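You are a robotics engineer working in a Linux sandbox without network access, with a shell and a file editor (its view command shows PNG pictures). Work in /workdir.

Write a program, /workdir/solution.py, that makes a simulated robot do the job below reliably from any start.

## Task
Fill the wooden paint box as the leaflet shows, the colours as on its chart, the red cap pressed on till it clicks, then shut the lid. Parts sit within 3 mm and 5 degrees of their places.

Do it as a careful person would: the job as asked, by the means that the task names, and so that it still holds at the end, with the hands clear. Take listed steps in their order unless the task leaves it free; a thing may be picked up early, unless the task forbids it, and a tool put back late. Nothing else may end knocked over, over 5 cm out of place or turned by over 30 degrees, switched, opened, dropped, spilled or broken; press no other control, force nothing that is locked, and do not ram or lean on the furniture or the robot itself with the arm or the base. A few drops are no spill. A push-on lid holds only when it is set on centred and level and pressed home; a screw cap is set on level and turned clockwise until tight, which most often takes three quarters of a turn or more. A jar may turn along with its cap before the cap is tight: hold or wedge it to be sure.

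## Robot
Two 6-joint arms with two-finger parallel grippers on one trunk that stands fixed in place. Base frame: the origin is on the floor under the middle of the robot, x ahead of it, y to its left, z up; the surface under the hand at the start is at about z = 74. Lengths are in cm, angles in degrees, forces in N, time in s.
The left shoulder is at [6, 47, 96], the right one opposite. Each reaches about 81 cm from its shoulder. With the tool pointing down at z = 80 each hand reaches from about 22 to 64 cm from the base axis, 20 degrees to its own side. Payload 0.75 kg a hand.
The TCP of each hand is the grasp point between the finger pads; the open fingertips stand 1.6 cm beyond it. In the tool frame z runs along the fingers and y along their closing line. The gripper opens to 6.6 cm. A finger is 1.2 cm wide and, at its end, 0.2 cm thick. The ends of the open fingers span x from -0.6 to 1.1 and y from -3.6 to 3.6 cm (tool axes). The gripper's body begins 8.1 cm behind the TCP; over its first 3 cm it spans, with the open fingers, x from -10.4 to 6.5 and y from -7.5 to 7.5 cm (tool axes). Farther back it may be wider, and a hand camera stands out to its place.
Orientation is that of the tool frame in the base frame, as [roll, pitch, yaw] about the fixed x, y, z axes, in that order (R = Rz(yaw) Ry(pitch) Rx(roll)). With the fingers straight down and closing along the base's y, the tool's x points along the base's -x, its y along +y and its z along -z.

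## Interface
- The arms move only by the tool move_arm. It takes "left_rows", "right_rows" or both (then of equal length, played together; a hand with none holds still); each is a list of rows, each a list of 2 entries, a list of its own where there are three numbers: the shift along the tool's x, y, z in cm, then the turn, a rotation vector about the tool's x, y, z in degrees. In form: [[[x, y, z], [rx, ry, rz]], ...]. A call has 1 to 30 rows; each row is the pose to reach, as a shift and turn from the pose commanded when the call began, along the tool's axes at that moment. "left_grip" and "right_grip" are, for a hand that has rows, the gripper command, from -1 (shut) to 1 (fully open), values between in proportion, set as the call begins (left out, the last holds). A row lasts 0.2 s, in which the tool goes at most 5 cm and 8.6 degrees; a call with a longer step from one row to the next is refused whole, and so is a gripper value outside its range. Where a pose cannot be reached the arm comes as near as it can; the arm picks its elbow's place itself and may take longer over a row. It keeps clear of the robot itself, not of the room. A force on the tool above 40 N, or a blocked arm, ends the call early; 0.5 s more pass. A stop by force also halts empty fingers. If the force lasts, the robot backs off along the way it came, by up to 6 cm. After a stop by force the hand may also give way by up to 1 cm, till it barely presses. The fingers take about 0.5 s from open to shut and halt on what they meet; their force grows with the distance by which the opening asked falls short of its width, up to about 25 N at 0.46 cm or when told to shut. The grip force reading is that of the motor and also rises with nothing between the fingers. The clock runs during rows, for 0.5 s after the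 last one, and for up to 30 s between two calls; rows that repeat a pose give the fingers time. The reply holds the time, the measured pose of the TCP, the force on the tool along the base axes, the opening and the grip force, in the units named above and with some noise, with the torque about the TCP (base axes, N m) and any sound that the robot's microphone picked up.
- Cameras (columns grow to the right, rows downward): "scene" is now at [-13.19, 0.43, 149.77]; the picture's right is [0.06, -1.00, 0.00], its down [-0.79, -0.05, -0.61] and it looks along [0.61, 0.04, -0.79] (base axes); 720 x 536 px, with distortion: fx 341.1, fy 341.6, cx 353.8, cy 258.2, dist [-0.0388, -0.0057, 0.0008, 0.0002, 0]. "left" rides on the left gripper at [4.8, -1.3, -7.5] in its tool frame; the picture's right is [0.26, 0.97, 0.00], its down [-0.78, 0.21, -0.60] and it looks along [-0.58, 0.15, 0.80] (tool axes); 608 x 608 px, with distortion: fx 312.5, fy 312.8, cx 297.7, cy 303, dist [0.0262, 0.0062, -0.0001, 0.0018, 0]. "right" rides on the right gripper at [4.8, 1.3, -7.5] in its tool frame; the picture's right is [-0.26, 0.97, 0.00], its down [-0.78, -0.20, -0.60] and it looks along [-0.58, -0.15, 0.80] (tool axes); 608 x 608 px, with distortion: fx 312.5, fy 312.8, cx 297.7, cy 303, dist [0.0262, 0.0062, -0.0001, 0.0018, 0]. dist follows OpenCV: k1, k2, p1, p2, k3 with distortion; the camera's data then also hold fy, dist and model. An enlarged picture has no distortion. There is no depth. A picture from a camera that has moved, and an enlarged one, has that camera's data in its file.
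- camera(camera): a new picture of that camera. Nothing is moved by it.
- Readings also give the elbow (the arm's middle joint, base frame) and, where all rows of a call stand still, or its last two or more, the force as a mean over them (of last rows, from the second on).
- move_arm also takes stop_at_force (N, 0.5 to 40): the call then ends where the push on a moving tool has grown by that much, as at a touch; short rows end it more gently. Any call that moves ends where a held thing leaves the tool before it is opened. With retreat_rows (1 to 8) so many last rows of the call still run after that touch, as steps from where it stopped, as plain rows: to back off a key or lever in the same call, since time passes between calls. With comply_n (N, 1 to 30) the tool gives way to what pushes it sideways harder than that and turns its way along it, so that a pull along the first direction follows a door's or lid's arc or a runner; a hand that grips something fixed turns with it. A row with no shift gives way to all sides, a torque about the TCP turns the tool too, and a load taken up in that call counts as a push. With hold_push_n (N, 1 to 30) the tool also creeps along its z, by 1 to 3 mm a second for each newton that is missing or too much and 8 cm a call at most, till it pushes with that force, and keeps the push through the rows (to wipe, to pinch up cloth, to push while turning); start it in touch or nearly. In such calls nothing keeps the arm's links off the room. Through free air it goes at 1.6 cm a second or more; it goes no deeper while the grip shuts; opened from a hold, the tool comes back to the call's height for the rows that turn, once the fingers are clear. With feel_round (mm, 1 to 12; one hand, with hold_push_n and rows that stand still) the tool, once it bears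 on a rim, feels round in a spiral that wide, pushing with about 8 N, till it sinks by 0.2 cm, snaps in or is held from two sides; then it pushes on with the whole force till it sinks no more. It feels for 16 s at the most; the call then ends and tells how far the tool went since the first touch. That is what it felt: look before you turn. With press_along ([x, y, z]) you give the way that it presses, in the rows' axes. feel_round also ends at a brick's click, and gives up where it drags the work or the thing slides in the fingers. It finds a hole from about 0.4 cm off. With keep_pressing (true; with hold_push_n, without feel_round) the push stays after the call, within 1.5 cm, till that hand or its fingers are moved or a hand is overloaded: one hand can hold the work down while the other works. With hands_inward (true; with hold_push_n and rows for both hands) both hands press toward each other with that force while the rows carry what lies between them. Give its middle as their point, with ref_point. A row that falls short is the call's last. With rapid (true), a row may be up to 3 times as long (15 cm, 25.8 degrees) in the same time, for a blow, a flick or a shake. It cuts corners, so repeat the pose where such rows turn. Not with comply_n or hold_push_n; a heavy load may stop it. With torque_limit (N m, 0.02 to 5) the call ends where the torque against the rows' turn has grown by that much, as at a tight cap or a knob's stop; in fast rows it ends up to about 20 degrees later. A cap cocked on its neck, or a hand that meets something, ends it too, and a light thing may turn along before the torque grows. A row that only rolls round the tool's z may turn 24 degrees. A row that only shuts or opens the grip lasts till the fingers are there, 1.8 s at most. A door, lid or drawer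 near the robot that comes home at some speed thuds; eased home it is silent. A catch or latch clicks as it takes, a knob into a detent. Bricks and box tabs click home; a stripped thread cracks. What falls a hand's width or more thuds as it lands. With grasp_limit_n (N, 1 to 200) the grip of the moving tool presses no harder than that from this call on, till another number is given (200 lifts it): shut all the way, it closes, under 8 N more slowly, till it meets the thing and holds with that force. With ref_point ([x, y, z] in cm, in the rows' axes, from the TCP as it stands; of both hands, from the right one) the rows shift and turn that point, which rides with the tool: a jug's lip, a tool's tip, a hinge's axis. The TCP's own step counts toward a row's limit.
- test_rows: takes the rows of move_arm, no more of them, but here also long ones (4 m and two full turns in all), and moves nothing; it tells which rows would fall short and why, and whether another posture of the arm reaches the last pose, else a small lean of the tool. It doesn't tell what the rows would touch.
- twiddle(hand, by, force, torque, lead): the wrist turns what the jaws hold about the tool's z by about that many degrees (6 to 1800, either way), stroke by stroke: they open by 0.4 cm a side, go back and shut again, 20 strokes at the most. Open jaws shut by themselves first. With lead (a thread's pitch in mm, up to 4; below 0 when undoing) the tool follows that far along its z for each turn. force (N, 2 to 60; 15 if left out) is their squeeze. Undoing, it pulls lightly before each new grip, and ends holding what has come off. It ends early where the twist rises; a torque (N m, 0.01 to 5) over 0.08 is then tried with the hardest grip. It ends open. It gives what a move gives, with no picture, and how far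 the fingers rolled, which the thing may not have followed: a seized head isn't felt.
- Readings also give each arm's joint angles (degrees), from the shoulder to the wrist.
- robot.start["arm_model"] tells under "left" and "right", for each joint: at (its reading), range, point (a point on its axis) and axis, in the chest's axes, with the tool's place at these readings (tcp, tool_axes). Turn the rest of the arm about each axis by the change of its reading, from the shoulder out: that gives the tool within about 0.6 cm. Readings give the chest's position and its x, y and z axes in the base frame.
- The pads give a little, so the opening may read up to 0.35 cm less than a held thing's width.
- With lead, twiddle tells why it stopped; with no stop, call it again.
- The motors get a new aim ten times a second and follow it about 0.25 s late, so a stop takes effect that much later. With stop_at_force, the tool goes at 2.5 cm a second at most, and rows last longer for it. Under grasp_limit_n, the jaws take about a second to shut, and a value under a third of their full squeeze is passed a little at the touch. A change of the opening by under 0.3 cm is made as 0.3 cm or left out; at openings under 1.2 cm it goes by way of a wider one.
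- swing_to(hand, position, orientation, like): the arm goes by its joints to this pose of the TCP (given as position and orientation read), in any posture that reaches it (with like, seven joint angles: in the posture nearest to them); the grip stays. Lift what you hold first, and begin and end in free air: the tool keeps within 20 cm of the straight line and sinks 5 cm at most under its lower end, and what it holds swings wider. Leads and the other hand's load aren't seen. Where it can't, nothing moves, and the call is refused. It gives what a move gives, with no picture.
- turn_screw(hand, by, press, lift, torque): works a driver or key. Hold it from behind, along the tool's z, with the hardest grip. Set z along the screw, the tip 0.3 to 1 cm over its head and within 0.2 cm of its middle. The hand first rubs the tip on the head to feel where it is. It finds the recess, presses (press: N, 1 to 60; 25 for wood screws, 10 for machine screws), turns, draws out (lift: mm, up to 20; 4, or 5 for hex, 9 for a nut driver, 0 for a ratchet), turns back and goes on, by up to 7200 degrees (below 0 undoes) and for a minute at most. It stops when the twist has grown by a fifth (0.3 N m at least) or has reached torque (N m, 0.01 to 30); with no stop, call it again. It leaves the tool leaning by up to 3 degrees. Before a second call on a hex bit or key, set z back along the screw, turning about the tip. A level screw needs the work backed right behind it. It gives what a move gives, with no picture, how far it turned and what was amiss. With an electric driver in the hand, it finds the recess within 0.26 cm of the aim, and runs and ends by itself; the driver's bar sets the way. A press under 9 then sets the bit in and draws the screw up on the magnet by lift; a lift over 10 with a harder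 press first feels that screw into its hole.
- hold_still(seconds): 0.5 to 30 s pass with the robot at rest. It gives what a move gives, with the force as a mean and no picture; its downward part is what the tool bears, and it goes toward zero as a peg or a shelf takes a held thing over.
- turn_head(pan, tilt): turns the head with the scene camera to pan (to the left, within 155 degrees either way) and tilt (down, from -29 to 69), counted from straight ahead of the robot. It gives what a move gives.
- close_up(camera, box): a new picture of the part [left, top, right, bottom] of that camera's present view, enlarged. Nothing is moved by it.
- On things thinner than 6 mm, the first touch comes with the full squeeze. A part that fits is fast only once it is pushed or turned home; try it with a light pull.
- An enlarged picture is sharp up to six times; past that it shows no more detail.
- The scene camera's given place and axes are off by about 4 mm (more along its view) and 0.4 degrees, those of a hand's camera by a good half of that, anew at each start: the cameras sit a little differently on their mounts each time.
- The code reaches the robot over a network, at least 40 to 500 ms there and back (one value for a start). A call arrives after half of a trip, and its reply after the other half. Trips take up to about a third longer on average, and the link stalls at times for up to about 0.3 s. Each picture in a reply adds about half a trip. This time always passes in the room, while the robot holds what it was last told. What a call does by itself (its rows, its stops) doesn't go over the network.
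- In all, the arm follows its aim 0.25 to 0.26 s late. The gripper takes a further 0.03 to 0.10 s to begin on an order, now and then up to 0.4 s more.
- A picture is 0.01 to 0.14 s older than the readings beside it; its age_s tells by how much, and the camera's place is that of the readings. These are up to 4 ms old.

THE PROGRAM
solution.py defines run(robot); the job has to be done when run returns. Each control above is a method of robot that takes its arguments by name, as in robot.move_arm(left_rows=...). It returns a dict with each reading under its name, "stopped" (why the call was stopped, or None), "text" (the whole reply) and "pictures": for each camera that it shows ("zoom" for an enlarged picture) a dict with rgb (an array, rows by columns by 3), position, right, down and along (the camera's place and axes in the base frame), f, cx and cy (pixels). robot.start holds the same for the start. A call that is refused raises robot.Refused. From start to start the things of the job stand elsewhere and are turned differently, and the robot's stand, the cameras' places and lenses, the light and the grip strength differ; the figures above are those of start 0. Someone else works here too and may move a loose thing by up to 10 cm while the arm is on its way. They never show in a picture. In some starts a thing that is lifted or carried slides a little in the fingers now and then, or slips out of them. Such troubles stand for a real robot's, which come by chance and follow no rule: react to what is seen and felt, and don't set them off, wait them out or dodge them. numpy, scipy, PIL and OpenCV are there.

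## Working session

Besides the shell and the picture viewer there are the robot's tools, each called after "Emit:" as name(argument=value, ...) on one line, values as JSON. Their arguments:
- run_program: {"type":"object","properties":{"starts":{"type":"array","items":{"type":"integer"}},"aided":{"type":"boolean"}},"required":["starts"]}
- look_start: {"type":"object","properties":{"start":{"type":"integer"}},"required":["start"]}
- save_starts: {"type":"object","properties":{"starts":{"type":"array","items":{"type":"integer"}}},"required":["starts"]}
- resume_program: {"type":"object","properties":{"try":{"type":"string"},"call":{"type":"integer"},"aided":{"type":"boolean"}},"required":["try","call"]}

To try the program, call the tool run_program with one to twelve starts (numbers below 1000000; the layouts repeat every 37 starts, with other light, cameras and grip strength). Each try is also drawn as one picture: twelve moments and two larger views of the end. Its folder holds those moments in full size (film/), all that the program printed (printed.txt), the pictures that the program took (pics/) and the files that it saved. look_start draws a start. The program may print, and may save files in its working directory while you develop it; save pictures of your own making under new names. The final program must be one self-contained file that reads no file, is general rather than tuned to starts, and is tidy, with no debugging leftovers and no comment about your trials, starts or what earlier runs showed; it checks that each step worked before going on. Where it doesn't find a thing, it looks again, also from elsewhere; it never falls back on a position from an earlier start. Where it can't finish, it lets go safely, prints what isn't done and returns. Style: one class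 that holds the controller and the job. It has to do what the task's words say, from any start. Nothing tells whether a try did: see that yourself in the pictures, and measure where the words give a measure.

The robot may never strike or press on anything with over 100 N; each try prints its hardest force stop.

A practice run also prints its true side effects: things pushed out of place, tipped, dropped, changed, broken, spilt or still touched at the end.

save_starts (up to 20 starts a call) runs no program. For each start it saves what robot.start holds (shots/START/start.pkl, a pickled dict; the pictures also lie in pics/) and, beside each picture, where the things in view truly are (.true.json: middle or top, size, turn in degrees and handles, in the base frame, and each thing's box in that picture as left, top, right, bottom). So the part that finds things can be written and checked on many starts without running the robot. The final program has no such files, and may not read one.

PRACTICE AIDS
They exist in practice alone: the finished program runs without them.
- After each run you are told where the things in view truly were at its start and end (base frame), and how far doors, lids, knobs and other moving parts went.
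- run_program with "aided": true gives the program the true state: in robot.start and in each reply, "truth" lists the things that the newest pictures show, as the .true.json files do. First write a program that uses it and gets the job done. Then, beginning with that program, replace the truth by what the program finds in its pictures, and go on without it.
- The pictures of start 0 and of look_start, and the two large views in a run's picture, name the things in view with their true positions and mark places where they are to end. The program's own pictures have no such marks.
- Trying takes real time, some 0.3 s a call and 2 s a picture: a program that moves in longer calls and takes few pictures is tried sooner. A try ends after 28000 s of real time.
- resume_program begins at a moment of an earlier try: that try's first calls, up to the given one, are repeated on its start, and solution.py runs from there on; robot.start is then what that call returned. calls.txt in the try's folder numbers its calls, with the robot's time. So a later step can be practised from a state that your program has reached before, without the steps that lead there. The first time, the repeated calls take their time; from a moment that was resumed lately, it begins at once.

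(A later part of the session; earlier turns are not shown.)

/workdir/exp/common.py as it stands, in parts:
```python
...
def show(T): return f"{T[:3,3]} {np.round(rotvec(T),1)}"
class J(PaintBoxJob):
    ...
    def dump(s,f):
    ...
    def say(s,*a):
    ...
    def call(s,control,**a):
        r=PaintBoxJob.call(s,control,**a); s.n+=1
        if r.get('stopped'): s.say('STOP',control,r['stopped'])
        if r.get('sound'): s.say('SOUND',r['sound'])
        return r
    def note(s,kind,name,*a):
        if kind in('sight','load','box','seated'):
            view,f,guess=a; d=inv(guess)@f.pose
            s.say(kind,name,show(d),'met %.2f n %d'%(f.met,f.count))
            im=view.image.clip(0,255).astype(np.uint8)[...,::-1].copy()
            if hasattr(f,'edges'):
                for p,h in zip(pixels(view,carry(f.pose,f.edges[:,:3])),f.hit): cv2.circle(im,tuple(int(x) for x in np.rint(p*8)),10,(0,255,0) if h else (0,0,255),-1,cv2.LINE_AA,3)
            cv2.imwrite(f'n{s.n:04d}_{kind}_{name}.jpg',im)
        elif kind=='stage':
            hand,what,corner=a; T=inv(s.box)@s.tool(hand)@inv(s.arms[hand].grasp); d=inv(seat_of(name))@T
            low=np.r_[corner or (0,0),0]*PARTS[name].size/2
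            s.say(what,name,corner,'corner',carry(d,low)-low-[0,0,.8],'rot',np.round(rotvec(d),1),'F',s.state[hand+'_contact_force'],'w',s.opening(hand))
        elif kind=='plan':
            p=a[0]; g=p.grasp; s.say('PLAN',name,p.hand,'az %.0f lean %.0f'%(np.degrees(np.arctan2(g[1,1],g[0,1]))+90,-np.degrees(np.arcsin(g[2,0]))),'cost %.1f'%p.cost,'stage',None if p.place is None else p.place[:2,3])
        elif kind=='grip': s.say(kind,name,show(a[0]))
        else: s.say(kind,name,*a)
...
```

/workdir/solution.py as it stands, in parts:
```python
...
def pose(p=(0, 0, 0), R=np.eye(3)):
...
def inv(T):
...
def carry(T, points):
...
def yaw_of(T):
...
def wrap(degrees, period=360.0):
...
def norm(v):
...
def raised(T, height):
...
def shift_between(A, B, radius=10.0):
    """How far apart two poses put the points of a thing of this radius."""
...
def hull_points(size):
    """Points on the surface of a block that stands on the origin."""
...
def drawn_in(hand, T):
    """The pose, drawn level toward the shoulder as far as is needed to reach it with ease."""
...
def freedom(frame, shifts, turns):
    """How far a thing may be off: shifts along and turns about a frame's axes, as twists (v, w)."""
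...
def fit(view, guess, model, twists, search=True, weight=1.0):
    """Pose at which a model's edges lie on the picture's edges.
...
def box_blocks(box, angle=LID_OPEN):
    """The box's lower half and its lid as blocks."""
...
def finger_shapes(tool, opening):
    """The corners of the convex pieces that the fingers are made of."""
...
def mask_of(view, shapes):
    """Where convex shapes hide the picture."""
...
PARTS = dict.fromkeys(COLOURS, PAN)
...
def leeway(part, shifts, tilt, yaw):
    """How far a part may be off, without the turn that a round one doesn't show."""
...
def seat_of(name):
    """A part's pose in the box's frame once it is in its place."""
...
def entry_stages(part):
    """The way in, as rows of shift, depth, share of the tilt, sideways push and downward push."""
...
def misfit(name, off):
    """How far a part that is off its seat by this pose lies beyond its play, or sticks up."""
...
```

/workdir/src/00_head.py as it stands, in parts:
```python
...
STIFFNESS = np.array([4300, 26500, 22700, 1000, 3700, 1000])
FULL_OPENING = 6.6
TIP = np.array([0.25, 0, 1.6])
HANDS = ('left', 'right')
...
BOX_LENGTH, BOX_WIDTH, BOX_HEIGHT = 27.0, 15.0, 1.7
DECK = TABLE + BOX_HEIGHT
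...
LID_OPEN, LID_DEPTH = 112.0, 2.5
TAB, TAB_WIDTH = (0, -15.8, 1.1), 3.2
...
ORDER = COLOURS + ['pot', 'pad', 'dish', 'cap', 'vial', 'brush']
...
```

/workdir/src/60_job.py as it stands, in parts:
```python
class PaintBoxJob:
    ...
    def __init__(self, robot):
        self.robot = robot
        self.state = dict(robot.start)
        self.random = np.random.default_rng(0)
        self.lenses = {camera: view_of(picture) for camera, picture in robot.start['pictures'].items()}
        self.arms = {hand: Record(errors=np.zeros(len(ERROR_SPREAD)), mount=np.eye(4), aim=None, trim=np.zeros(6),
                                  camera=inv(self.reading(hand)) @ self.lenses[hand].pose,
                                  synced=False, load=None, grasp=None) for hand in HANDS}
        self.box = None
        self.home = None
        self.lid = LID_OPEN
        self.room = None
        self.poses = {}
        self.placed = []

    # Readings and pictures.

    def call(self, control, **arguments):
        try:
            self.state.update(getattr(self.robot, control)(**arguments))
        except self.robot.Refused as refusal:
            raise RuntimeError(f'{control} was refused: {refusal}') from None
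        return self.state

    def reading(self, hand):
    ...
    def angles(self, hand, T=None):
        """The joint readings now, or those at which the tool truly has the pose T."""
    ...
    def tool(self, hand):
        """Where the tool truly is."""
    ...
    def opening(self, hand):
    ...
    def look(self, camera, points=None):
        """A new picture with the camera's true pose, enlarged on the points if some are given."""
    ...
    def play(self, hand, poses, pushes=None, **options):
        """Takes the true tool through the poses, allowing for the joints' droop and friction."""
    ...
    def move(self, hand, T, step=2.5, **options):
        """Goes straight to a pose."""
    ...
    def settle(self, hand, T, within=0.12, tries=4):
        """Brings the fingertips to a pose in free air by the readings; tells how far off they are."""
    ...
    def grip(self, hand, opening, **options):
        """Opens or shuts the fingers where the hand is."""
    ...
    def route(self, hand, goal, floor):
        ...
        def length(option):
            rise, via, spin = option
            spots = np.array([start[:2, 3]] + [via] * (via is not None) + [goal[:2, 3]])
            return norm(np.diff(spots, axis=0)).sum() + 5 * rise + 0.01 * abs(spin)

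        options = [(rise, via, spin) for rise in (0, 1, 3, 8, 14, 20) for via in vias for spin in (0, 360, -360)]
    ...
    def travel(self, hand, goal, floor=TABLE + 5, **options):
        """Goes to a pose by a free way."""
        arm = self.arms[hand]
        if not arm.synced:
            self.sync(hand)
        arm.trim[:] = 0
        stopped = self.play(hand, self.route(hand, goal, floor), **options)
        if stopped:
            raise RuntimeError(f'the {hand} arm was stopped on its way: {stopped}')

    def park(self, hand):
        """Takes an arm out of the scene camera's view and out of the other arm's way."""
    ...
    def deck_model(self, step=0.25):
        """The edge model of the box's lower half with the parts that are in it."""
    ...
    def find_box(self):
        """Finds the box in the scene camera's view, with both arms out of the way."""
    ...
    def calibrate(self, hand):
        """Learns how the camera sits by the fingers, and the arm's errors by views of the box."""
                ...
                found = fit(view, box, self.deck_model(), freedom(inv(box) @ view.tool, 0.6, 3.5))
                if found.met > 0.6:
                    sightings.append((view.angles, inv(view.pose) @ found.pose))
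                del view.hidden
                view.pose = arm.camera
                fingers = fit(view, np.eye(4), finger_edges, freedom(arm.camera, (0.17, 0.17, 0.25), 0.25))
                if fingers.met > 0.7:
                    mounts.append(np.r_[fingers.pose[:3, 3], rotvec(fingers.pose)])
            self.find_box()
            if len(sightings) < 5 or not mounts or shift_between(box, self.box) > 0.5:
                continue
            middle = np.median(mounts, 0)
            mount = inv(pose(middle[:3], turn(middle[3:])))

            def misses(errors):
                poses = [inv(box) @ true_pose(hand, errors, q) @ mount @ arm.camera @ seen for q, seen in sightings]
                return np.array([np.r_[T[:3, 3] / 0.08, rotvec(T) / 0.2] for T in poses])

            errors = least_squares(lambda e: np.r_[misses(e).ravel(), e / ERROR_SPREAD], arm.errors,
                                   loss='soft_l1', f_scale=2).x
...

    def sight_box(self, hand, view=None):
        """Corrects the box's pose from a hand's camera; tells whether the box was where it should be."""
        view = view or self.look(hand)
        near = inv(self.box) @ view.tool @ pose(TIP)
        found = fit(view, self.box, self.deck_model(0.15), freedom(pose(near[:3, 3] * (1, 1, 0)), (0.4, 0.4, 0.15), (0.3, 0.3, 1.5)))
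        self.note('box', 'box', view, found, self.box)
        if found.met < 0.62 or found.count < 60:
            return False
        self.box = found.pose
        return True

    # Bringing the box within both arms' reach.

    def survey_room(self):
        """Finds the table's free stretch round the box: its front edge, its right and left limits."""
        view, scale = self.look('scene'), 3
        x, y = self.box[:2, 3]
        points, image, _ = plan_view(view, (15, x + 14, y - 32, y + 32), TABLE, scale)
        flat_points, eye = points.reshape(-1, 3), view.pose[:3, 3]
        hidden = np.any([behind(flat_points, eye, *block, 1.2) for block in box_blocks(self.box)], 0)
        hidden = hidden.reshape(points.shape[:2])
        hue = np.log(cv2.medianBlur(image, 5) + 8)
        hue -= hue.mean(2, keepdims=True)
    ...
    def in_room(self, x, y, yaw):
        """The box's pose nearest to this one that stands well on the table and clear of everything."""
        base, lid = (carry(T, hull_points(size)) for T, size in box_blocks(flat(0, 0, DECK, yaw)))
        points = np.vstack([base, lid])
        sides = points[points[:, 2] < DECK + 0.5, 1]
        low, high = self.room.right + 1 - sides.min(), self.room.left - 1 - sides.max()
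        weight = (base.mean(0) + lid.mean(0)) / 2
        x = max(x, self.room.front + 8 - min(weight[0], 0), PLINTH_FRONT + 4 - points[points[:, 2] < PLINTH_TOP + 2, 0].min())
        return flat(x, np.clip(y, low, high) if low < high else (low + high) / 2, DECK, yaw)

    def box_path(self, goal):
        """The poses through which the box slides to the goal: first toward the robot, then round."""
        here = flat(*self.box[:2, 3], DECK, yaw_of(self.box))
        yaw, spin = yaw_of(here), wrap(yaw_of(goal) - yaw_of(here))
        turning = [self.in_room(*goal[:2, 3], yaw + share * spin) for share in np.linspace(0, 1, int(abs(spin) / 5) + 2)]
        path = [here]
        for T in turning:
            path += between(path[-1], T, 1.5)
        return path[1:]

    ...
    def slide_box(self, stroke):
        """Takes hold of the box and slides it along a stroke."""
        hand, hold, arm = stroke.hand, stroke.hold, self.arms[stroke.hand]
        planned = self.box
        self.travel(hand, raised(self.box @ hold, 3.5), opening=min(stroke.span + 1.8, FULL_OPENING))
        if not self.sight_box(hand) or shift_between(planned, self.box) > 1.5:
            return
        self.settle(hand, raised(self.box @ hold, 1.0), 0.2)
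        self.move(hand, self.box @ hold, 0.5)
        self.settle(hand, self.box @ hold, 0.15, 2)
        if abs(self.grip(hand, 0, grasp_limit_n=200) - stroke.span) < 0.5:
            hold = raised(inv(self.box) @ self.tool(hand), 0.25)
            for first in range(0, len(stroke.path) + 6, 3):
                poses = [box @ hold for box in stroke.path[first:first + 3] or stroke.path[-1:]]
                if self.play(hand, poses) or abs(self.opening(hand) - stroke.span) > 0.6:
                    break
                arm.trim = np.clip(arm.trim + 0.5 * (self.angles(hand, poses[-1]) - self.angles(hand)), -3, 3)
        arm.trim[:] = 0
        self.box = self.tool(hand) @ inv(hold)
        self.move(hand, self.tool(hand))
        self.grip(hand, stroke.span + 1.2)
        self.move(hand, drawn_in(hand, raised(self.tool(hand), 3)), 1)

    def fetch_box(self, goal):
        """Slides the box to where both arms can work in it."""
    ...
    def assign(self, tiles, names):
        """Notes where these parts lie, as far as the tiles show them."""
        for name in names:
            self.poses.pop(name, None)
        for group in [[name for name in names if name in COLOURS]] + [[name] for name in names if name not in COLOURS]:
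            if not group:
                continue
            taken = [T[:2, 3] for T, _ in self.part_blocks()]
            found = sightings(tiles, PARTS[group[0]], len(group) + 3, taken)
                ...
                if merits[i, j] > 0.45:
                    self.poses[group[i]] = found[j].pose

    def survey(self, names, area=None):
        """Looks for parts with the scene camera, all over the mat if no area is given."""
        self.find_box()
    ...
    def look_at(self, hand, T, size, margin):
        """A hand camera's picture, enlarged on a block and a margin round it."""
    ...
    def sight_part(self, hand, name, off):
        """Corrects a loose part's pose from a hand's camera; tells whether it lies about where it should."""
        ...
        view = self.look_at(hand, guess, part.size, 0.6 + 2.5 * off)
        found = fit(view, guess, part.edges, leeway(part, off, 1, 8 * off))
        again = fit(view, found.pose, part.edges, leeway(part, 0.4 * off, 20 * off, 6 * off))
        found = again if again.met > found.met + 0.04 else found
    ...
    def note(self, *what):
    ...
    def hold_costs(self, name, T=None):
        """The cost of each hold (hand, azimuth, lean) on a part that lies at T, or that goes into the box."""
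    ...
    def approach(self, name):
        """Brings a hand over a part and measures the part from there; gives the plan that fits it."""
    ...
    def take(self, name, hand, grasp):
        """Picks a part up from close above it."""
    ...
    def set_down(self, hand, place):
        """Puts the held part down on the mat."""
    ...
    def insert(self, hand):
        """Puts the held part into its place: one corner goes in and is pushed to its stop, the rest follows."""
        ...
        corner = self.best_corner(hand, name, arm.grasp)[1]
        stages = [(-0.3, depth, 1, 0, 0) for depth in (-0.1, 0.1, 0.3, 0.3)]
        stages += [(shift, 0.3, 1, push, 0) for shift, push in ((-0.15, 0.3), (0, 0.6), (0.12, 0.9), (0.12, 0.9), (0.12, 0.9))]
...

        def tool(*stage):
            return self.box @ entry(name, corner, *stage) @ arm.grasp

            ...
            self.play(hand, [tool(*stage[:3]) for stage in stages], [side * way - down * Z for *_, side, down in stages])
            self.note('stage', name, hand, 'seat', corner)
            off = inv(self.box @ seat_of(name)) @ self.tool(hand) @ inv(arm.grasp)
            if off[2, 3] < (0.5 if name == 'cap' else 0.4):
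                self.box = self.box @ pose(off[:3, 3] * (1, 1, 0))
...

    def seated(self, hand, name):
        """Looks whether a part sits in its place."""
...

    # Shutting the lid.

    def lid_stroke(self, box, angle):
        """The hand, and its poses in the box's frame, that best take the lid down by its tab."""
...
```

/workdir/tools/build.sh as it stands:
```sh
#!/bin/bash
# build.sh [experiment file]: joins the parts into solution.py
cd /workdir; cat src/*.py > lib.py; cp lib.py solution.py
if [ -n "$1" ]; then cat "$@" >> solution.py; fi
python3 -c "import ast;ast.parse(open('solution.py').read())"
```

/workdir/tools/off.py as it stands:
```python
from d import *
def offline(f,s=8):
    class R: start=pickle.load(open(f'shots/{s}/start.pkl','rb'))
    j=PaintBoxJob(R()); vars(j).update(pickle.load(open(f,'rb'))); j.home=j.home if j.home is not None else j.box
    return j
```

View /workdir/view/a.png

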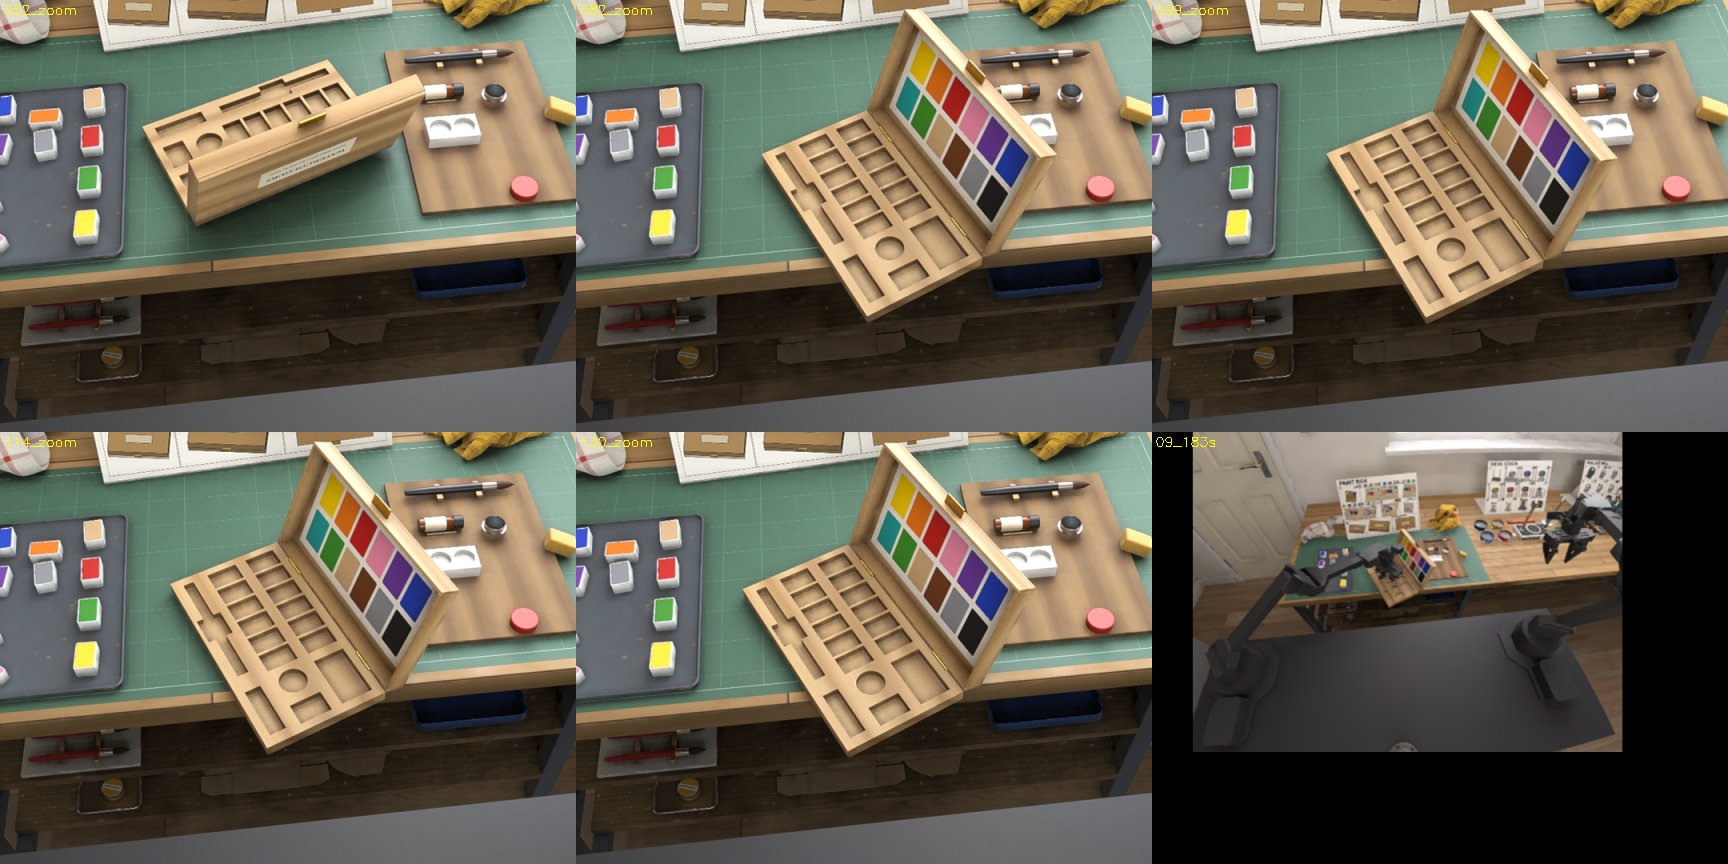

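```bash
cd /workdir; python3 - <<'E'
s=open('src/60_job.py').read()
def sub(a,b,new):
    global s
    i=s.index(a); j=s.index(b,i) if b else len(s)
    s=s[:i]+new+s[j:]
def rep(a,b):
    global s
    assert a in s,a
    s=s.replace(a,b)
rep("""        self.placed = []

""","""        self.placed = []
        self.clicked = False

""")
rep("""from None
        return self.state""","""from None
        self.clicked |= 'click' in self.state['text']
        return self.state""")
rep("""            return norm(np.diff(spots, axis=0)).sum() + 5 * rise + 0.01 * abs(spin)
""","""            over_floor = self.arms[hand].load is not None and via is not None and via[0] < self.room.front + 4
            return norm(np.diff(spots, axis=0)).sum() + 5 * rise + 0.01 * abs(spin) + 100 * over_floor
""")
sub("    def sight_box(","    # Bringing the box",'''    def sight_box(self, hand, view=None):
        """Corrects the box's pose from a hand's camera; tells whether the box was where it should be."""
        view = view or self.look(hand)
        near, whole = carry(inv(self.box) @ view.tool, TIP) * (1, 1, 0), self.deck_model(0.15)

        def model(eye):
            edges = whole(eye)
            return edges[norm(edges[:, :3] - near) < 10]

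        best = None
        for off in (0.3, 0.6):
            found = fit(view, self.box, model, freedom(pose(near), (off, off, 0.2), (0.3, 0.3, 3.5 * off)))
            best = found if best is None or found.met > best.met + 0.03 else best
            if best.met > 0.75:
                break
        self.note('box', 'box', view, best, self.box)
        if best.met < 0.6 or best.count < 60:
            return False
        self.box = best.pose
        return True

''')
rep("self.room.front + 8 - min(weight[0], 0)","self.room.front + 9 - min(weight[0], 0)")
rep("    def box_path(",'''    def best_place(self):
        """The pose of the box, open toward the paints, in which its pockets and lid are best reached."""
        here, options = self.box, []
        for yaw, y in product((-95, -110, -125), (-3, 3, 9)):
            place = self.in_room(37, y, yaw)
            if any(shift_between(place, other) < 2 for _, other in options):
                continue
            self.box = self.home = place
            cost = 2 * 6 * np.exp(-self.lid_stroke(place, LID_OPEN).ease / 5) + 0.01 * abs(wrap(yaw - yaw_of(here)))
            for name, handover in (('yellow', (0, 8)), ('blue', (0, 8)), ('black', (0, 8)), ('dish', (3, 0)), ('brush', (3, 0))):
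                cost += min((self.hold_costs(name).min((1, 2)) + handover).min(), 50)
            options.append((cost, place))
        self.box = here
        self.note('goals', 'box', [(round(c, 1), T[:2, 3].round(1), round(yaw_of(T))) for c, T in options])
        return min(options, key=lambda option: option[0])[1]

    def box_path(''')
sub("        if abs(self.grip(hand, 0, grasp_limit_n=200) - stroke.span)","        arm.trim[:] = 0",'''        self.note('stroke', hand, hold[:3, 3], carry(hold, TIP), stroke.span, len(stroke.path))
        if abs(self.grip(hand, 0, grasp_limit_n=200) - stroke.span) < 0.5:
            hold, done = raised(inv(self.box) @ self.tool(hand), 0.15), 0
            for _ in range(len(stroke.path)):
                lag = shift_between(self.tool(hand), stroke.path[max(done - 1, 0)] @ hold @ pose(TIP) @ pose(-TIP))
                if done == len(stroke.path) and lag < 0.8:
                    break
                onward = stroke.path[done:done + 2] if lag < 3 else []
                done += len(onward)
                poses = [box @ hold for box in onward or stroke.path[done - 1:done]]
                stopped = self.play(hand, poses)
                self.note('slide', hand, done, 'lag %.1f' % lag, self.angles(hand, poses[-1]) - self.angles(hand), arm.trim, self.opening(hand), self.state[hand + '_contact_force'], show(inv(poses[-1]) @ self.tool(hand)))
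                if stopped or abs(self.opening(hand) - stroke.span) > 0.6:
                    break
                behind_by = self.angles(hand, poses[-1]) - self.angles(hand)
                arm.trim = np.clip(arm.trim + 0.5 * behind_by, -MOST_TRIM, MOST_TRIM)
''')
rep("""            self.find_box()

    # Finding the parts.""","""            self.find_box()
            self.note('got', 'box', show(self.box), show(goal))

    # Finding the parts.""")
rep("""                    self.poses[group[i]] = found[j].pose
""","""                    self.poses[group[i]] = self.grounded(found[j].pose)
""")
rep("    def survey(self",'''    def over_box(self, T):
        return (np.abs(carry(inv(self.box), T[:3, 3])[:2]) < (BOX_LENGTH / 2, BOX_WIDTH / 2)).all()

    def grounded(self, T):
        """A pose as the scene camera sees it, brought up along the line of sight if it lies on the box."""
        sight = self.lenses['scene'].pose[:3, 3] - T[:3, 3]
        lifted = pose(sight * (DECK - 0.3 - T[2, 3]) / sight[2]) @ T
        return lifted if self.over_box(lifted) else T

    def part_model(self, name, T):
        """The edge model of a part that lies at T, without what is sunk in the box."""
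        def edges(eye):
            found = PARTS[name].edges(eye)
            return found[carry(inv(self.box) @ T, found[:, :3])[:, 2] > 0.1]

        return edges if self.over_box(T) else PARTS[name].edges

    def survey(self''')
rep("""        found = fit(view, guess, part.edges, leeway(part, off, 1, 8 * off))
        again = fit(view, found.pose, part.edges, leeway""","""        found = fit(view, guess, self.part_model(name, guess), leeway(part, off, 1, 8 * off))
        again = fit(view, found.pose, self.part_model(name, found.pose), leeway""")
sub("        stages = [(-0.3, depth, 1, 0, 0)","\n        def tool(*stage)","        stages = entry_stages(PARTS[name])\n")
rep("""            self.note('stage', name, hand, 'seat', corner)
""","""            self.note('stage', name, hand, 'seat', corner)
            self.look(hand) if name in ('cap', 'vial', 'brush', 'pad') else None
""")
sub("    def seated(","    # Shutting the lid.",'''    def sits(self, view, name):
        """Whether a picture shows a part in its place."""
        seat = self.box @ seat_of(name)
        found = fit(view, seat, self.part_model(name, seat), leeway(PARTS[name], 0.1 + PARTS[name].play, 3, 1.5))
        self.note('seated', name, view, found, seat)
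        return found.met > 0.5 and misfit(name, inv(seat) @ found.pose) < 0.22

    def seated(self, hand, name):
        """Looks with a hand's camera whether a part sits in its place."""
        if norm(self.poses[name][:3, 3] - (self.box @ seat_of(name))[:3, 3]) > 1.0:
            return False
        view = self.look_at(hand, self.box @ seat_of(name), PARTS[name].size, 3.5)
        view.hidden = np.maximum(view.hidden, mask_of(view, [carry(self.poses[name], hull_points(PARTS[name].size))]))
        if not self.sight_box(hand, view):
            raise RuntimeError('the box is not where it was')
        view.hidden = mask_of(view, finger_shapes(view.tool, self.opening(hand)))
        return self.sits(view, name) and (name != 'cap' or self.clicked)

    def free_hands(self):
        """Lifts the hands clear, and puts back whatever they still hold."""
        for hand, arm in self.arms.items():
            if arm.load and self.opening(hand) < 0.4:
                self.poses[arm.load], arm.load = self.tool(hand) @ inv(arm.grasp), None
            if self.tool(hand)[2, 3] < DECK + 5:
                arm.trim[:] = 0
                self.move(hand, drawn_in(hand, raised(self.tool(hand), 3)), 1.0)
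            if arm.load:
                self.set_down(hand, self.poses[arm.load])

    def locate(self, name):
        """Looks for a part again, first round where it was."""
        if name in self.poses:
            x, y = self.poses[name][:2, 3]
            self.survey([name], (x - 12, x + 12, y - 13, y + 13))
        if name not in self.poses:
            self.survey([name])
        if name not in self.poses:
            raise RuntimeError(f'the {name} is not to be seen')

    def advance(self, name):
        """Takes a part one step on: into the box, or to a spot on the way. Tells whether it is in."""
        plan = self.approach(name)
        if self.seated(plan.hand, name):
            return True
        self.take(name, plan.hand, plan.grasp)
        if plan.place is not None:
            self.set_down(plan.hand, plan.place)
            return False
        self.insert(plan.hand)
        if self.seated(plan.hand, name):
            return True
        if not self.sight_part(plan.hand, name, 0.4):
            raise RuntimeError(f'the {name} does not sit in its place')
        return False

    def put_in(self, name):
        """Takes a part to its place in the box, and starts anew from wherever it is after a setback."""
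        known = name in self.poses
        for _ in range(ATTEMPTS):
            try:
                if not known:
                    self.free_hands()
                    self.locate(name)
                known = True
                if self.advance(name):
                    self.placed.append(name)
                    del self.poses[name]
                    return
            except RuntimeError as setback:
                print(f'Trying again: {setback}.')
                self.note('ERR', name, setback)
                known = False
        raise RuntimeError(f'the {name} could not be put in')

''')
s+='''
    def lower_lid(self):
        """Pinches the lid's tab lightly, so that it can turn between the fingers, and eases the lid home."""
        stroke = self.lid_stroke(self.box, self.lid)
        if stroke.hand is None:
            raise RuntimeError('the lid is out of reach')
        hand, poses = stroke.hand, [self.box @ hold for hold in stroke.holds]
        self.travel(hand, poses[0] @ pose(-3 * Z), opening=FULL_OPENING)
        self.settle(hand, poses[0] @ pose(-1.5 * Z), 0.2)
        self.move(hand, poses[0], 0.5)
        self.settle(hand, poses[0])
        self.note('tab', hand, stroke.ease, self.grip(hand, 0, grasp_limit_n=8))
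        self.look(hand)
        if abs(self.opening(hand) - TAB_WIDTH) < 0.4:
            for first in range(0, len(poses), 10):
                stopped = self.play(hand, poses[first:first + 10])
                self.note('lid', hand, show(inv(poses[first:first + 10][-1]) @ self.tool(hand)), self.opening(hand))
                if stopped or abs(self.opening(hand) - TAB_WIDTH) > 0.4:
                    break
            else:
                self.play(hand, poses[-1:] * 3, [-push * Z for push in (1, 2, 3)])
                self.note('lid', hand, show(inv(poses[-1]) @ self.tool(hand)), self.opening(hand))
                self.move(hand, self.tool(hand))
        self.look(hand)
        self.grip(hand, TAB_WIDTH + 2)
        self.move(hand, self.tool(hand) @ pose(-3 * Z), 1.0)
        self.look(hand)
        self.lid = 0

    # The job.

    def prepare(self):
        """Learns the room and the arms, finds the parts and brings the box within reach."""
        self.find_box()
        self.survey_room()
        self.note('room', 'box', show(self.box), vars(self.room))
        for hand in HANDS:
            self.calibrate(hand)
        self.survey(ORDER)
        self.note('survey', 'missing', [name for name in ORDER if name not in self.poses])
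        self.fetch_box(self.best_place())
        self.home = self.box
'''
open('src/60_job.py','w').write(s)
s=open('src/00_head.py').read().replace("FULL_OPENING =","MOST_TRIM = np.array([6, 2, 2, 7, 3, 7])\nFULL_OPENING ="); open('src/00_head.py','w').write(s)
s=open('exp/common.py').read()
s=s.replace("        if r.get('sound'): s.say('SOUND',r['sound'])\n","        for l in r['text'].split(chr(10)):\n            if any(w in l for w in ('sound','click','thud')): s.say('SOUND',l)\n")
s=s.replace("            im=view.image.clip","            pickle.dump((kind,name,{k:v for k,v in vars(view).items() if k not in('image','hidden')},guess,f.pose,s.box,list(s.placed),{h:s.opening(h) for h in HANDS}),open('notes.pkl','ab'))\n            im=view.image.clip")
open('exp/common.py','w').write(s)
E
cat > exp/e14.py <<'E'
ATTEMPTS=3
def run(robot):
    j=J(robot); j.prepare(); j.dump(f'state_{j.n}_ready.pkl')
    for name in ORDER[12:]:
        try: j.put_in(name)
        except RuntimeError as e:
            print(e); j.say('FAILED',e); j.free_hands()
        j.dump(f'state_{j.n}_{name}.pkl')
    j.find_box(); j.lower_lid()
    for h in HANDS: j.park(h)
    j.look('scene',np.vstack([carry(T,hull_points(s)) for T,s in box_blocks(j.box,30)]))
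E
tools/build.sh exp/common.py exp/e14.py; python3 -m pyflakes solution.py 2>/dev/null | head; cat > /tmp/p.py <<'E'
import sys; sys.path.insert(0,'/workdir/tools')
from off import *
j=offline('runs/020_start8/state_271_black.pkl'); j.placed=[]; j.note=lambda *a:print(a)
t=time.time(); print(show(j.best_place()),time.time()-t)
E
python3 /tmp/p.py
```

```text
('goals', 'box', [(np.float64(4.8), array([37., -3.]), -95), (np.float64(4.1), array([37. ,  2.2]), -95), (np.float64(4.5), array([37. , -2.2]), -110), (np.float64(4.3), array([37.,  1.]), -110), (np.float64(4.7), array([37. , -1.5]), -125), (np.float64(5.1), array([37. ,  0.9]), -125)])
[37.    2.16 75.7 ] rot [ -0.  -0. -95.] 8.384899854660034
```

Emit:
run_program(starts=[33,12,8,36])

```text
start 33: the program ran to its end; ended at 768 s after 392 calls; force stops 1, the hardest at 40 N; side effects: none; picture: runs/022_start33/film.png
truly, at the start (base frame, cm): wooden paint box middle [58.3, -1.0, 74.8], turned 111.0 degrees; yellow paint pan middle [45.2, 20.5, 75.2], turned -91.0 degrees; orange paint pan middle [63.4, 26.8, 75.2], turned -180.0 degrees; red paint pan middle [59.0, 20.7, 75.2], turned -87.0 degrees; pink paint pan middle [44.4, 31.6, 75.2], turned -41.0 degrees; purple paint pan middle [58.8, 32.3, 75.2], turned -94.0 degrees; blue paint pan middle [65.7, 32.3, 75.2], turned -85.0 degrees; teal paint pan middle [50.7, 32.6, 75.2], turned -67.0 degrees; green paint pan middle [52.1, 20.6, 75.2], turned -89.0 degrees; beige paint pan middle [65.9, 20.7, 75.2], turned -85.0 degrees; brown paint pan middle [43.2, 39.3, 74.8], turned -86.0 degrees; grey paint pan middle [58.9, 26.5, 75.2], turned -83.0 degrees; black paint pan middle [51.4, 39.3, 74.8], turned 166.0 degrees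; mixing dish middle [55.0, -25.0, 75.6], turned -90.0 degrees; lifting pad middle [57.0, -39.9, 75.5], turned 166.0 degrees; water pot middle [60.4, -31.8, 75.8], turned -101.0 degrees
truly, at the end (base frame, cm): wooden paint box middle [49.3, 0.3, 74.8], turned -111.0 degrees; yellow paint pan middle [45.1, 20.7, 75.2], turned -92.0 degrees; orange paint pan middle [63.3, 26.9, 75.2], turned 180.0 degrees; red paint pan middle [58.9, 20.7, 75.2], turned -87.0 degrees; pink paint pan middle [44.4, 31.8, 75.2], turned -41.0 degrees; purple paint pan middle [58.8, 32.3, 75.2], turned -95.0 degrees; blue paint pan middle [65.7, 32.4, 75.2], turned -86.0 degrees; teal paint pan middle [50.7, 32.7, 75.2], turned -68.0 degrees; green paint pan middle [52.0, 20.7, 75.2], turned -90.0 degrees; beige paint pan middle [65.8, 20.8, 75.2], turned -85.0 degrees; brown paint pan middle [43.2, 39.3, 74.8], turned -86.0 degrees; grey paint pan middle [58.9, 26.5, 75.2], turned -83.0 degrees; black paint pan middle [51.4, 39.3, 74.8], turned 166.0 degrees; mixing dish middle [50.2, -9.8, 75.7], turned 70.0 degrees; lifting pad middle [44.6, -9.9, 75.8], turned -110.0 degrees; water pot middle [45.9, -6.0, 75.9], turned 177.0 degrees
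Trying again: the pad is not where it was.
the cap could not be put in
Trying again: the box is not where it was.
Trying again: the box is not where it was.
Trying again: the box is not where it was.
the vial could not be put in
Trying again: no hold was found for the brush.
Trying again: no hold was found for the brush.
Trying again: no hold was found for the brush.
the brush could not be put in

start 12: the program ran to its end; ended at 497 s after 264 calls; force stops 0; side effects: none; picture: runs/022_start12/film.png
truly, at the start (base frame, cm): wooden paint box middle [57.7, -1.9, 74.8], turned 173.0 degrees; yellow paint pan middle [43.1, 20.4, 75.2], turned -91.0 degrees; orange paint pan middle [63.7, 26.6, 75.2], turned -89.0 degrees; red paint pan middle [56.9, 20.6, 75.2], turned -87.0 degrees; pink paint pan middle [41.9, 26.0, 75.2], turned 170.0 degrees; purple paint pan middle [56.7, 32.2, 75.2], turned -94.0 degrees; blue paint pan middle [59.0, 39.4, 74.8], turned 6.0 degrees; teal paint pan middle [65.6, 34.1, 75.2], turned 169.0 degrees; green paint pan middle [50.0, 20.5, 75.2], turned -89.0 degrees; beige paint pan middle [63.8, 20.8, 75.2], turned -85.0 degrees; brown paint pan middle [49.8, 32.1, 75.2], turned -88.0 degrees; grey paint pan middle [56.8, 26.4, 75.2], turned -82.0 degrees; black paint pan middle [42.9, 32.0, 75.2], turned -93.0 degrees; mixing dish middle [51.0, -28.0, 75.6], turned 99.0 degrees; lifting pad middle [57.3, -43.8, 74.9], turned -30.0 degrees; water pot middle [58.3, -36.1, 75.8], turned -115.0 degrees
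truly, at the end (base frame, cm): wooden paint box middle [43.3, -0.2, 74.8], turned -130.0 degrees; yellow paint pan middle [43.1, 20.4, 75.2], turned -91.0 degrees; orange paint pan middle [63.7, 26.6, 75.2], turned -89.0 degrees; red paint pan middle [56.9, 20.6, 75.2], turned -87.0 degrees; pink paint pan middle [41.9, 26.0, 75.2], turned 170.0 degrees; purple paint pan middle [56.7, 32.2, 75.2], turned -94.0 degrees; blue paint pan middle [59.0, 39.4, 74.8], turned 6.0 degrees; teal paint pan middle [65.6, 34.1, 75.2], turned 169.0 degrees; green paint pan middle [50.0, 20.5, 75.2], turned -89.0 degrees; beige paint pan middle [63.8, 20.8, 75.2], turned -85.0 degrees; brown paint pan middle [49.8, 32.1, 75.2], turned -88.0 degrees; grey paint pan middle [56.8, 26.4, 75.2], turned -82.0 degrees; black paint pan middle [42.9, 32.0, 75.2], turned -93.0 degrees; water pot middle [58.3, -36.1, 75.8], turned -115.0 degrees
Trying again: the pot is not where it was.
Trying again: the pot is not where it was.
Trying again: the pot is not where it was.
the pot could not be put in
Trying again: the cap does not sit in its place.
the cap could not be put in

start 8: the program crashed; ended at 840 s after 411 calls; force stops 0; side effects: none; picture: runs/022_start8/film.png
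truly, at the start (base frame, cm): wooden paint box middle [49.2, -0.9, 74.8], turned 115.0 degrees; yellow paint pan middle [32.2, 21.2, 75.2], turned -92.0 degrees; orange paint pan middle [45.6, 26.8, 75.2], turned -29.0 degrees; red paint pan middle [46.0, 21.2, 75.2], turned -88.0 degrees; pink paint pan middle [29.4, 38.9, 74.8], turned 87.0 degrees; purple paint pan middle [46.0, 32.8, 75.2], turned -95.0 degrees; blue paint pan middle [52.9, 32.8, 75.2], turned -86.0 degrees; teal paint pan middle [39.1, 27.0, 75.2], turned -88.0 degrees; green paint pan middle [39.1, 21.2, 75.2], turned -90.0 degrees; beige paint pan middle [52.9, 21.2, 75.2], turned -86.0 degrees; brown paint pan middle [54.2, 26.3, 75.2], turned -160.0 degrees; grey paint pan middle [41.5, 39.5, 74.8], turned 145.0 degrees; black paint pan middle [33.5, 29.6, 75.2], turned -150.0 degrees; mixing dish middle [40.0, -25.0, 75.6], turned -90.0 degrees; lifting pad middle [28.7, -28.3, 75.7], turned -43.0 degrees; water pot middle [30.2, -43.9, 75.0], turned -132.0 degrees
truly, at the end (base frame, cm): wooden paint box middle [48.6, 1.0, 74.8], turned 119.0 degrees; yellow paint pan middle [32.2, 21.2, 75.2], turned -92.0 degrees; orange paint pan middle [45.6, 26.8, 75.2], turned -29.0 degrees; red paint pan middle [46.0, 21.2, 75.2], turned -88.0 degrees; pink paint pan middle [29.4, 38.9, 74.8], turned 87.0 degrees; purple paint pan middle [46.0, 32.8, 75.2], turned -95.0 degrees; blue paint pan middle [52.9, 32.8, 75.2], turned -86.0 degrees; teal paint pan middle [39.1, 27.0, 75.2], turned -88.0 degrees; green paint pan middle [39.1, 21.2, 75.2], turned -90.0 degrees; beige paint pan middle [52.9, 21.2, 75.2], turned -86.0 degrees; brown paint pan middle [54.2, 26.3, 75.2], turned -160.0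 degrees; grey paint pan middle [41.5, 39.5, 74.8], turned 145.0 degrees; black paint pan middle [33.5, 29.6, 75.2], turned -150.0 degrees; mixing dish middle [40.9, -24.3, 75.6], turned -89.0 degrees; lifting pad middle [30.6, -15.8, 74.9], turned 126.0 degrees; water pot middle [46.0, 7.6, 75.9], turned -160.0 degrees
Trying again: the pad does not go into its place.
Trying again: the pad does not go into its place.
the pad could not be put in
Trying again: the right arm has no free way.
Trying again: no hold was found for the dish.
Trying again: the right arm has no free way.
the dish could not be put in
Trying again: the fingers did not get round the cap.
Trying again: the cap is not to be seen.
the cap could not be put in
Trying again: the right arm has no free way.
Trying again: the fingers did not get round the vial.
the vial could not be put in
Trying again: no hold was found for the brush.
Trying again: no hold was found for the brush.
Trying again: no hold was found for the brush.
the brush could not be put in
Traceback (most recent call last):
  File "solution.py", line 1686, in run
    j.find_box(); j.lower_lid()
                  ~~~~~~~~~~~^^
  File "solution.py", line 1595, in lower_lid
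    raise RuntimeError('the lid is out of reach')
RuntimeError: the lid is out of reach

start 36: the program ran to its end; ended at 497 s after 301 calls; force stops 0; side effects: none; picture: runs/022_start36/film.png
truly, at the start (base frame, cm): wooden paint box middle [44.7, -13.2, 74.8], turned -89.0 degrees; yellow paint pan middle [41.1, 9.6, 75.2], turned -94.0 degrees; orange paint pan middle [66.1, 29.1, 74.8], turned 61.0 degrees; red paint pan middle [54.8, 9.0, 75.2], turned -90.0 degrees; pink paint pan middle [41.3, 15.4, 75.2], turned -95.0 degrees; purple paint pan middle [55.3, 20.6, 75.2], turned -97.0 degrees; blue paint pan middle [63.1, 17.3, 75.2], turned 58.0 degrees; teal paint pan middle [48.2, 15.1, 75.2], turned -90.0 degrees; green paint pan middle [48.0, 9.3, 75.2], turned -92.0 degrees; beige paint pan middle [61.7, 8.7, 75.2], turned -88.0 degrees; brown paint pan middle [48.4, 20.9, 75.2], turned -92.0 degrees; grey paint pan middle [55.1, 14.8, 75.2], turned -86.0 degrees; black paint pan middle [41.5, 21.2, 75.2], turned -96.0 degrees; mixing dish middle [50.0, -35.0, 75.6], turned -90.0 degrees; lifting pad middle [44.9, -52.0, 74.9], turned -42.0 degrees; water pot middle [39.5, -39.7, 75.8], turned -63.0 degrees
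truly, at the end (base frame, cm): wooden paint box middle [43.6, -9.7, 74.8], turned -95.0 degrees; yellow paint pan middle [41.1, 9.6, 75.2], turned -94.0 degrees; orange paint pan middle [66.1, 29.1, 74.8], turned 61.0 degrees; red paint pan middle [54.8, 9.0, 75.2], turned -90.0 degrees; pink paint pan middle [41.3, 15.4, 75.2], turned -95.0 degrees; purple paint pan middle [55.3, 20.6, 75.2], turned -97.0 degrees; blue paint pan middle [63.1, 17.3, 75.2], turned 58.0 degrees; teal paint pan middle [48.2, 15.1, 75.2], turned -90.0 degrees; green paint pan middle [48.0, 9.3, 75.2], turned -92.0 degrees; beige paint pan middle [61.7, 8.7, 75.2], turned -88.0 degrees; brown paint pan middle [48.4, 20.9, 75.2], turned -92.0 degrees; grey paint pan middle [55.1, 14.8, 75.2], turned -86.0 degrees; black paint pan middle [41.5, 21.2, 75.2], turned -96.0 degrees; mixing dish middle [47.3, -19.1, 75.7], turned 85.0 degrees; travel brush middle [38.6, -4.7, 75.5], turned 175.0 degrees; gum vial middle [57.0, -34.9, 75.7], turned 0.0 degrees
the cap could not be put in
Trying again: the box is not where it was.
Trying again: the box is not where it was.
Trying again: the box is not where it was.
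the vial could not be put in
```

```bash
cd /workdir; grep -E "room|survey|goals|stroke|slide|got|box box" runs/022_start8/log.txt | head -48 | sed 's/np.float64//g; s/array//g' | cut -c1-230
```

```text
   9.1 #6 room box [49.7  -1.08 75.7 ] [  0.    0.  115.3] {'front': (25.666666666666686), 'right': (-19.411762534184156), 'left': (17.25490413248277)}
  78.8 #47 survey missing []
  78.8 #47 goals box [((6.3), ([37., -3.]), -95), ((5.4), ([37. ,  2.2]), -95), ((5.9), ([37. , -2.2]), -110), ((5.7), ([37.,  1.]), -110), ((6.1), ([37. , -1.5]), -125), ((6.5), ([37. ,  0.9]), -125)]
 106.6 #49 box box [-0.75 -0.33  1.05] [-0.2  1.8 -0.4] met 0.80 n 544
 112.1 #51 got box [49.7  -1.08 75.7 ] [  0.    0.  115.3] [37.    2.15 75.7 ] [ -0.  -0. -95.]
 118.6 #53 box box [-0.64 -0.27  0.92] [-0.2  1.6 -0.4] met 0.82 n 562
 123.0 #58 stroke left [ 3.23 -5.2   1.1 ] [ 3.2  -5.2  -0.52] 4.6 37
 133.8 #64 got box [49.69 -1.08 75.7 ] [  0.    0.  115.4] [37.    2.15 75.7 ] [ -0.  -0. -95.]
 140.2 #66 box box [-0.73 -0.32  1.02] [-0.2  1.8 -0.4] met 0.81 n 561
 145.7 #68 got box [49.69 -1.08 75.7 ] [  0.    0.  115.4] [37.    2.15 75.7 ] [ -0.  -0. -95.]
 152.1 #70 box box [-0.95 -0.44  1.38] [-0.5  1.9 -0.4] met 0.84 n 573
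 157.6 #72 got box [49.69 -1.08 75.7 ] [  0.    0.  115.4] [37.    2.15 75.7 ] [ -0.  -0. -95.]
 164.0 #74 box box [-0.7  -0.31  0.96] [-0.2  1.7 -0.4] met 0.80 n 541
 169.5 #76 got box [49.69 -1.08 75.7 ] [  0.    0.  115.4] [37.    2.15 75.7 ] [ -0.  -0. -95.]
 175.9 #78 box box [-0.61 -0.27  0.88] [-0.2  1.5 -0.3] met 0.82 n 545
 180.8 #83 stroke left [ 3.23 -5.2   1.1 ] [ 3.2  -5.2  -0.52] 4.6 37
 195.8 #89 got box [49.09  0.93 75.7 ] [  0.    0.  119.1] [37.    2.15 75.7 ] [ -0.  -0. -95.]
 202.4 #91 box box [ 0.75  0.3  -0.25] [-0.2  0.1 -0.6] met 0.26 n 174
 207.9 #93 got box [49.09  0.93 75.7 ] [  0.    0.  119.1] [37.    2.15 75.7 ] [ -0.  -0. -95.]
 214.5 #95 box box [ 0.71  0.31 -0.26] [-0.1  0.1 -0.6] met 0.28 n 186
 220.1 #97 got box [49.09  0.93 75.7 ] [  0.    0.  119.1] [37.    2.15 75.7 ] [ -0.  -0. -95.]
 226.7 #99 box box [ 0.64  0.26 -0.13] [-0.2  0.3 -0.6] met 0.27 n 178
 232.2 #101 got box [49.09  0.93 75.7 ] [  0.    0.  119.1] [37.    2.15 75.7 ] [ -0.  -0. -95.]
 238.9 #103 box box [0.59 0.19 0.04] [-0.1  0.3 -0.7] met 0.26 n 176
 244.9 #105 got box [49.09  0.93 75.7 ] [  0.    0.  119.1] [37.    2.15 75.7 ] [ -0.  -0. -95.]
 273.1 #119 box box [0.05 0.03 0.05] [0.2 0.  0. ] met 0.88 n 407
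 281.2 #125 box box [-0.02  0.01 -0.02] [0.1 0.  0. ] met 0.85 n 380
 292.9 #133 box box [ 0.06  0.02 -0.  ] [-0.1 -0.1 -0.3] met 0.84 n 545
 383.4 #170 box box [ 0.23  0.18 -0.25] [ 0.1 -0.3  0. ] met 0.77 n 298
 392.0 #177 box box [-0.05 -0.07  0.06] [ 0.1 -0.1  0.1] met 0.69 n 286
 400.9 #184 box box [-0.    0.03 -0.02] [ 0. -0. -0.] met 0.71 n 296
 485.8 #220 box box [ 0.2   0.19 -0.25] [ 0.2 -0.4  0.1] met 0.81 n 319
 494.4 #227 box box [ 0.01 -0.07  0.08] [ 0.1 -0.1  0.1] met 0.70 n 287
 503.4 #234 box box [-0.01  0.03  0.01] [ 0.  0. -0.] met 0.70 n 288
 659.9 #307 box box [-0.01  0.03 -0.  ] [ 0.1 -0.1 -0. ] met 0.85 n 503
 668.3 #314 box box [ 0.01 -0.03  0.01] [0.  0.1 0. ] met 0.87 n 552
 685.6 #327 box box [ 0.05  0.1  -0.  ] [0.  0.  0.2] met 0.88 n 782
 701.2 #332 box box [ 0.19  0.04 -0.18] [ 0.4 -0.1  0. ] met 0.76 n 532
```

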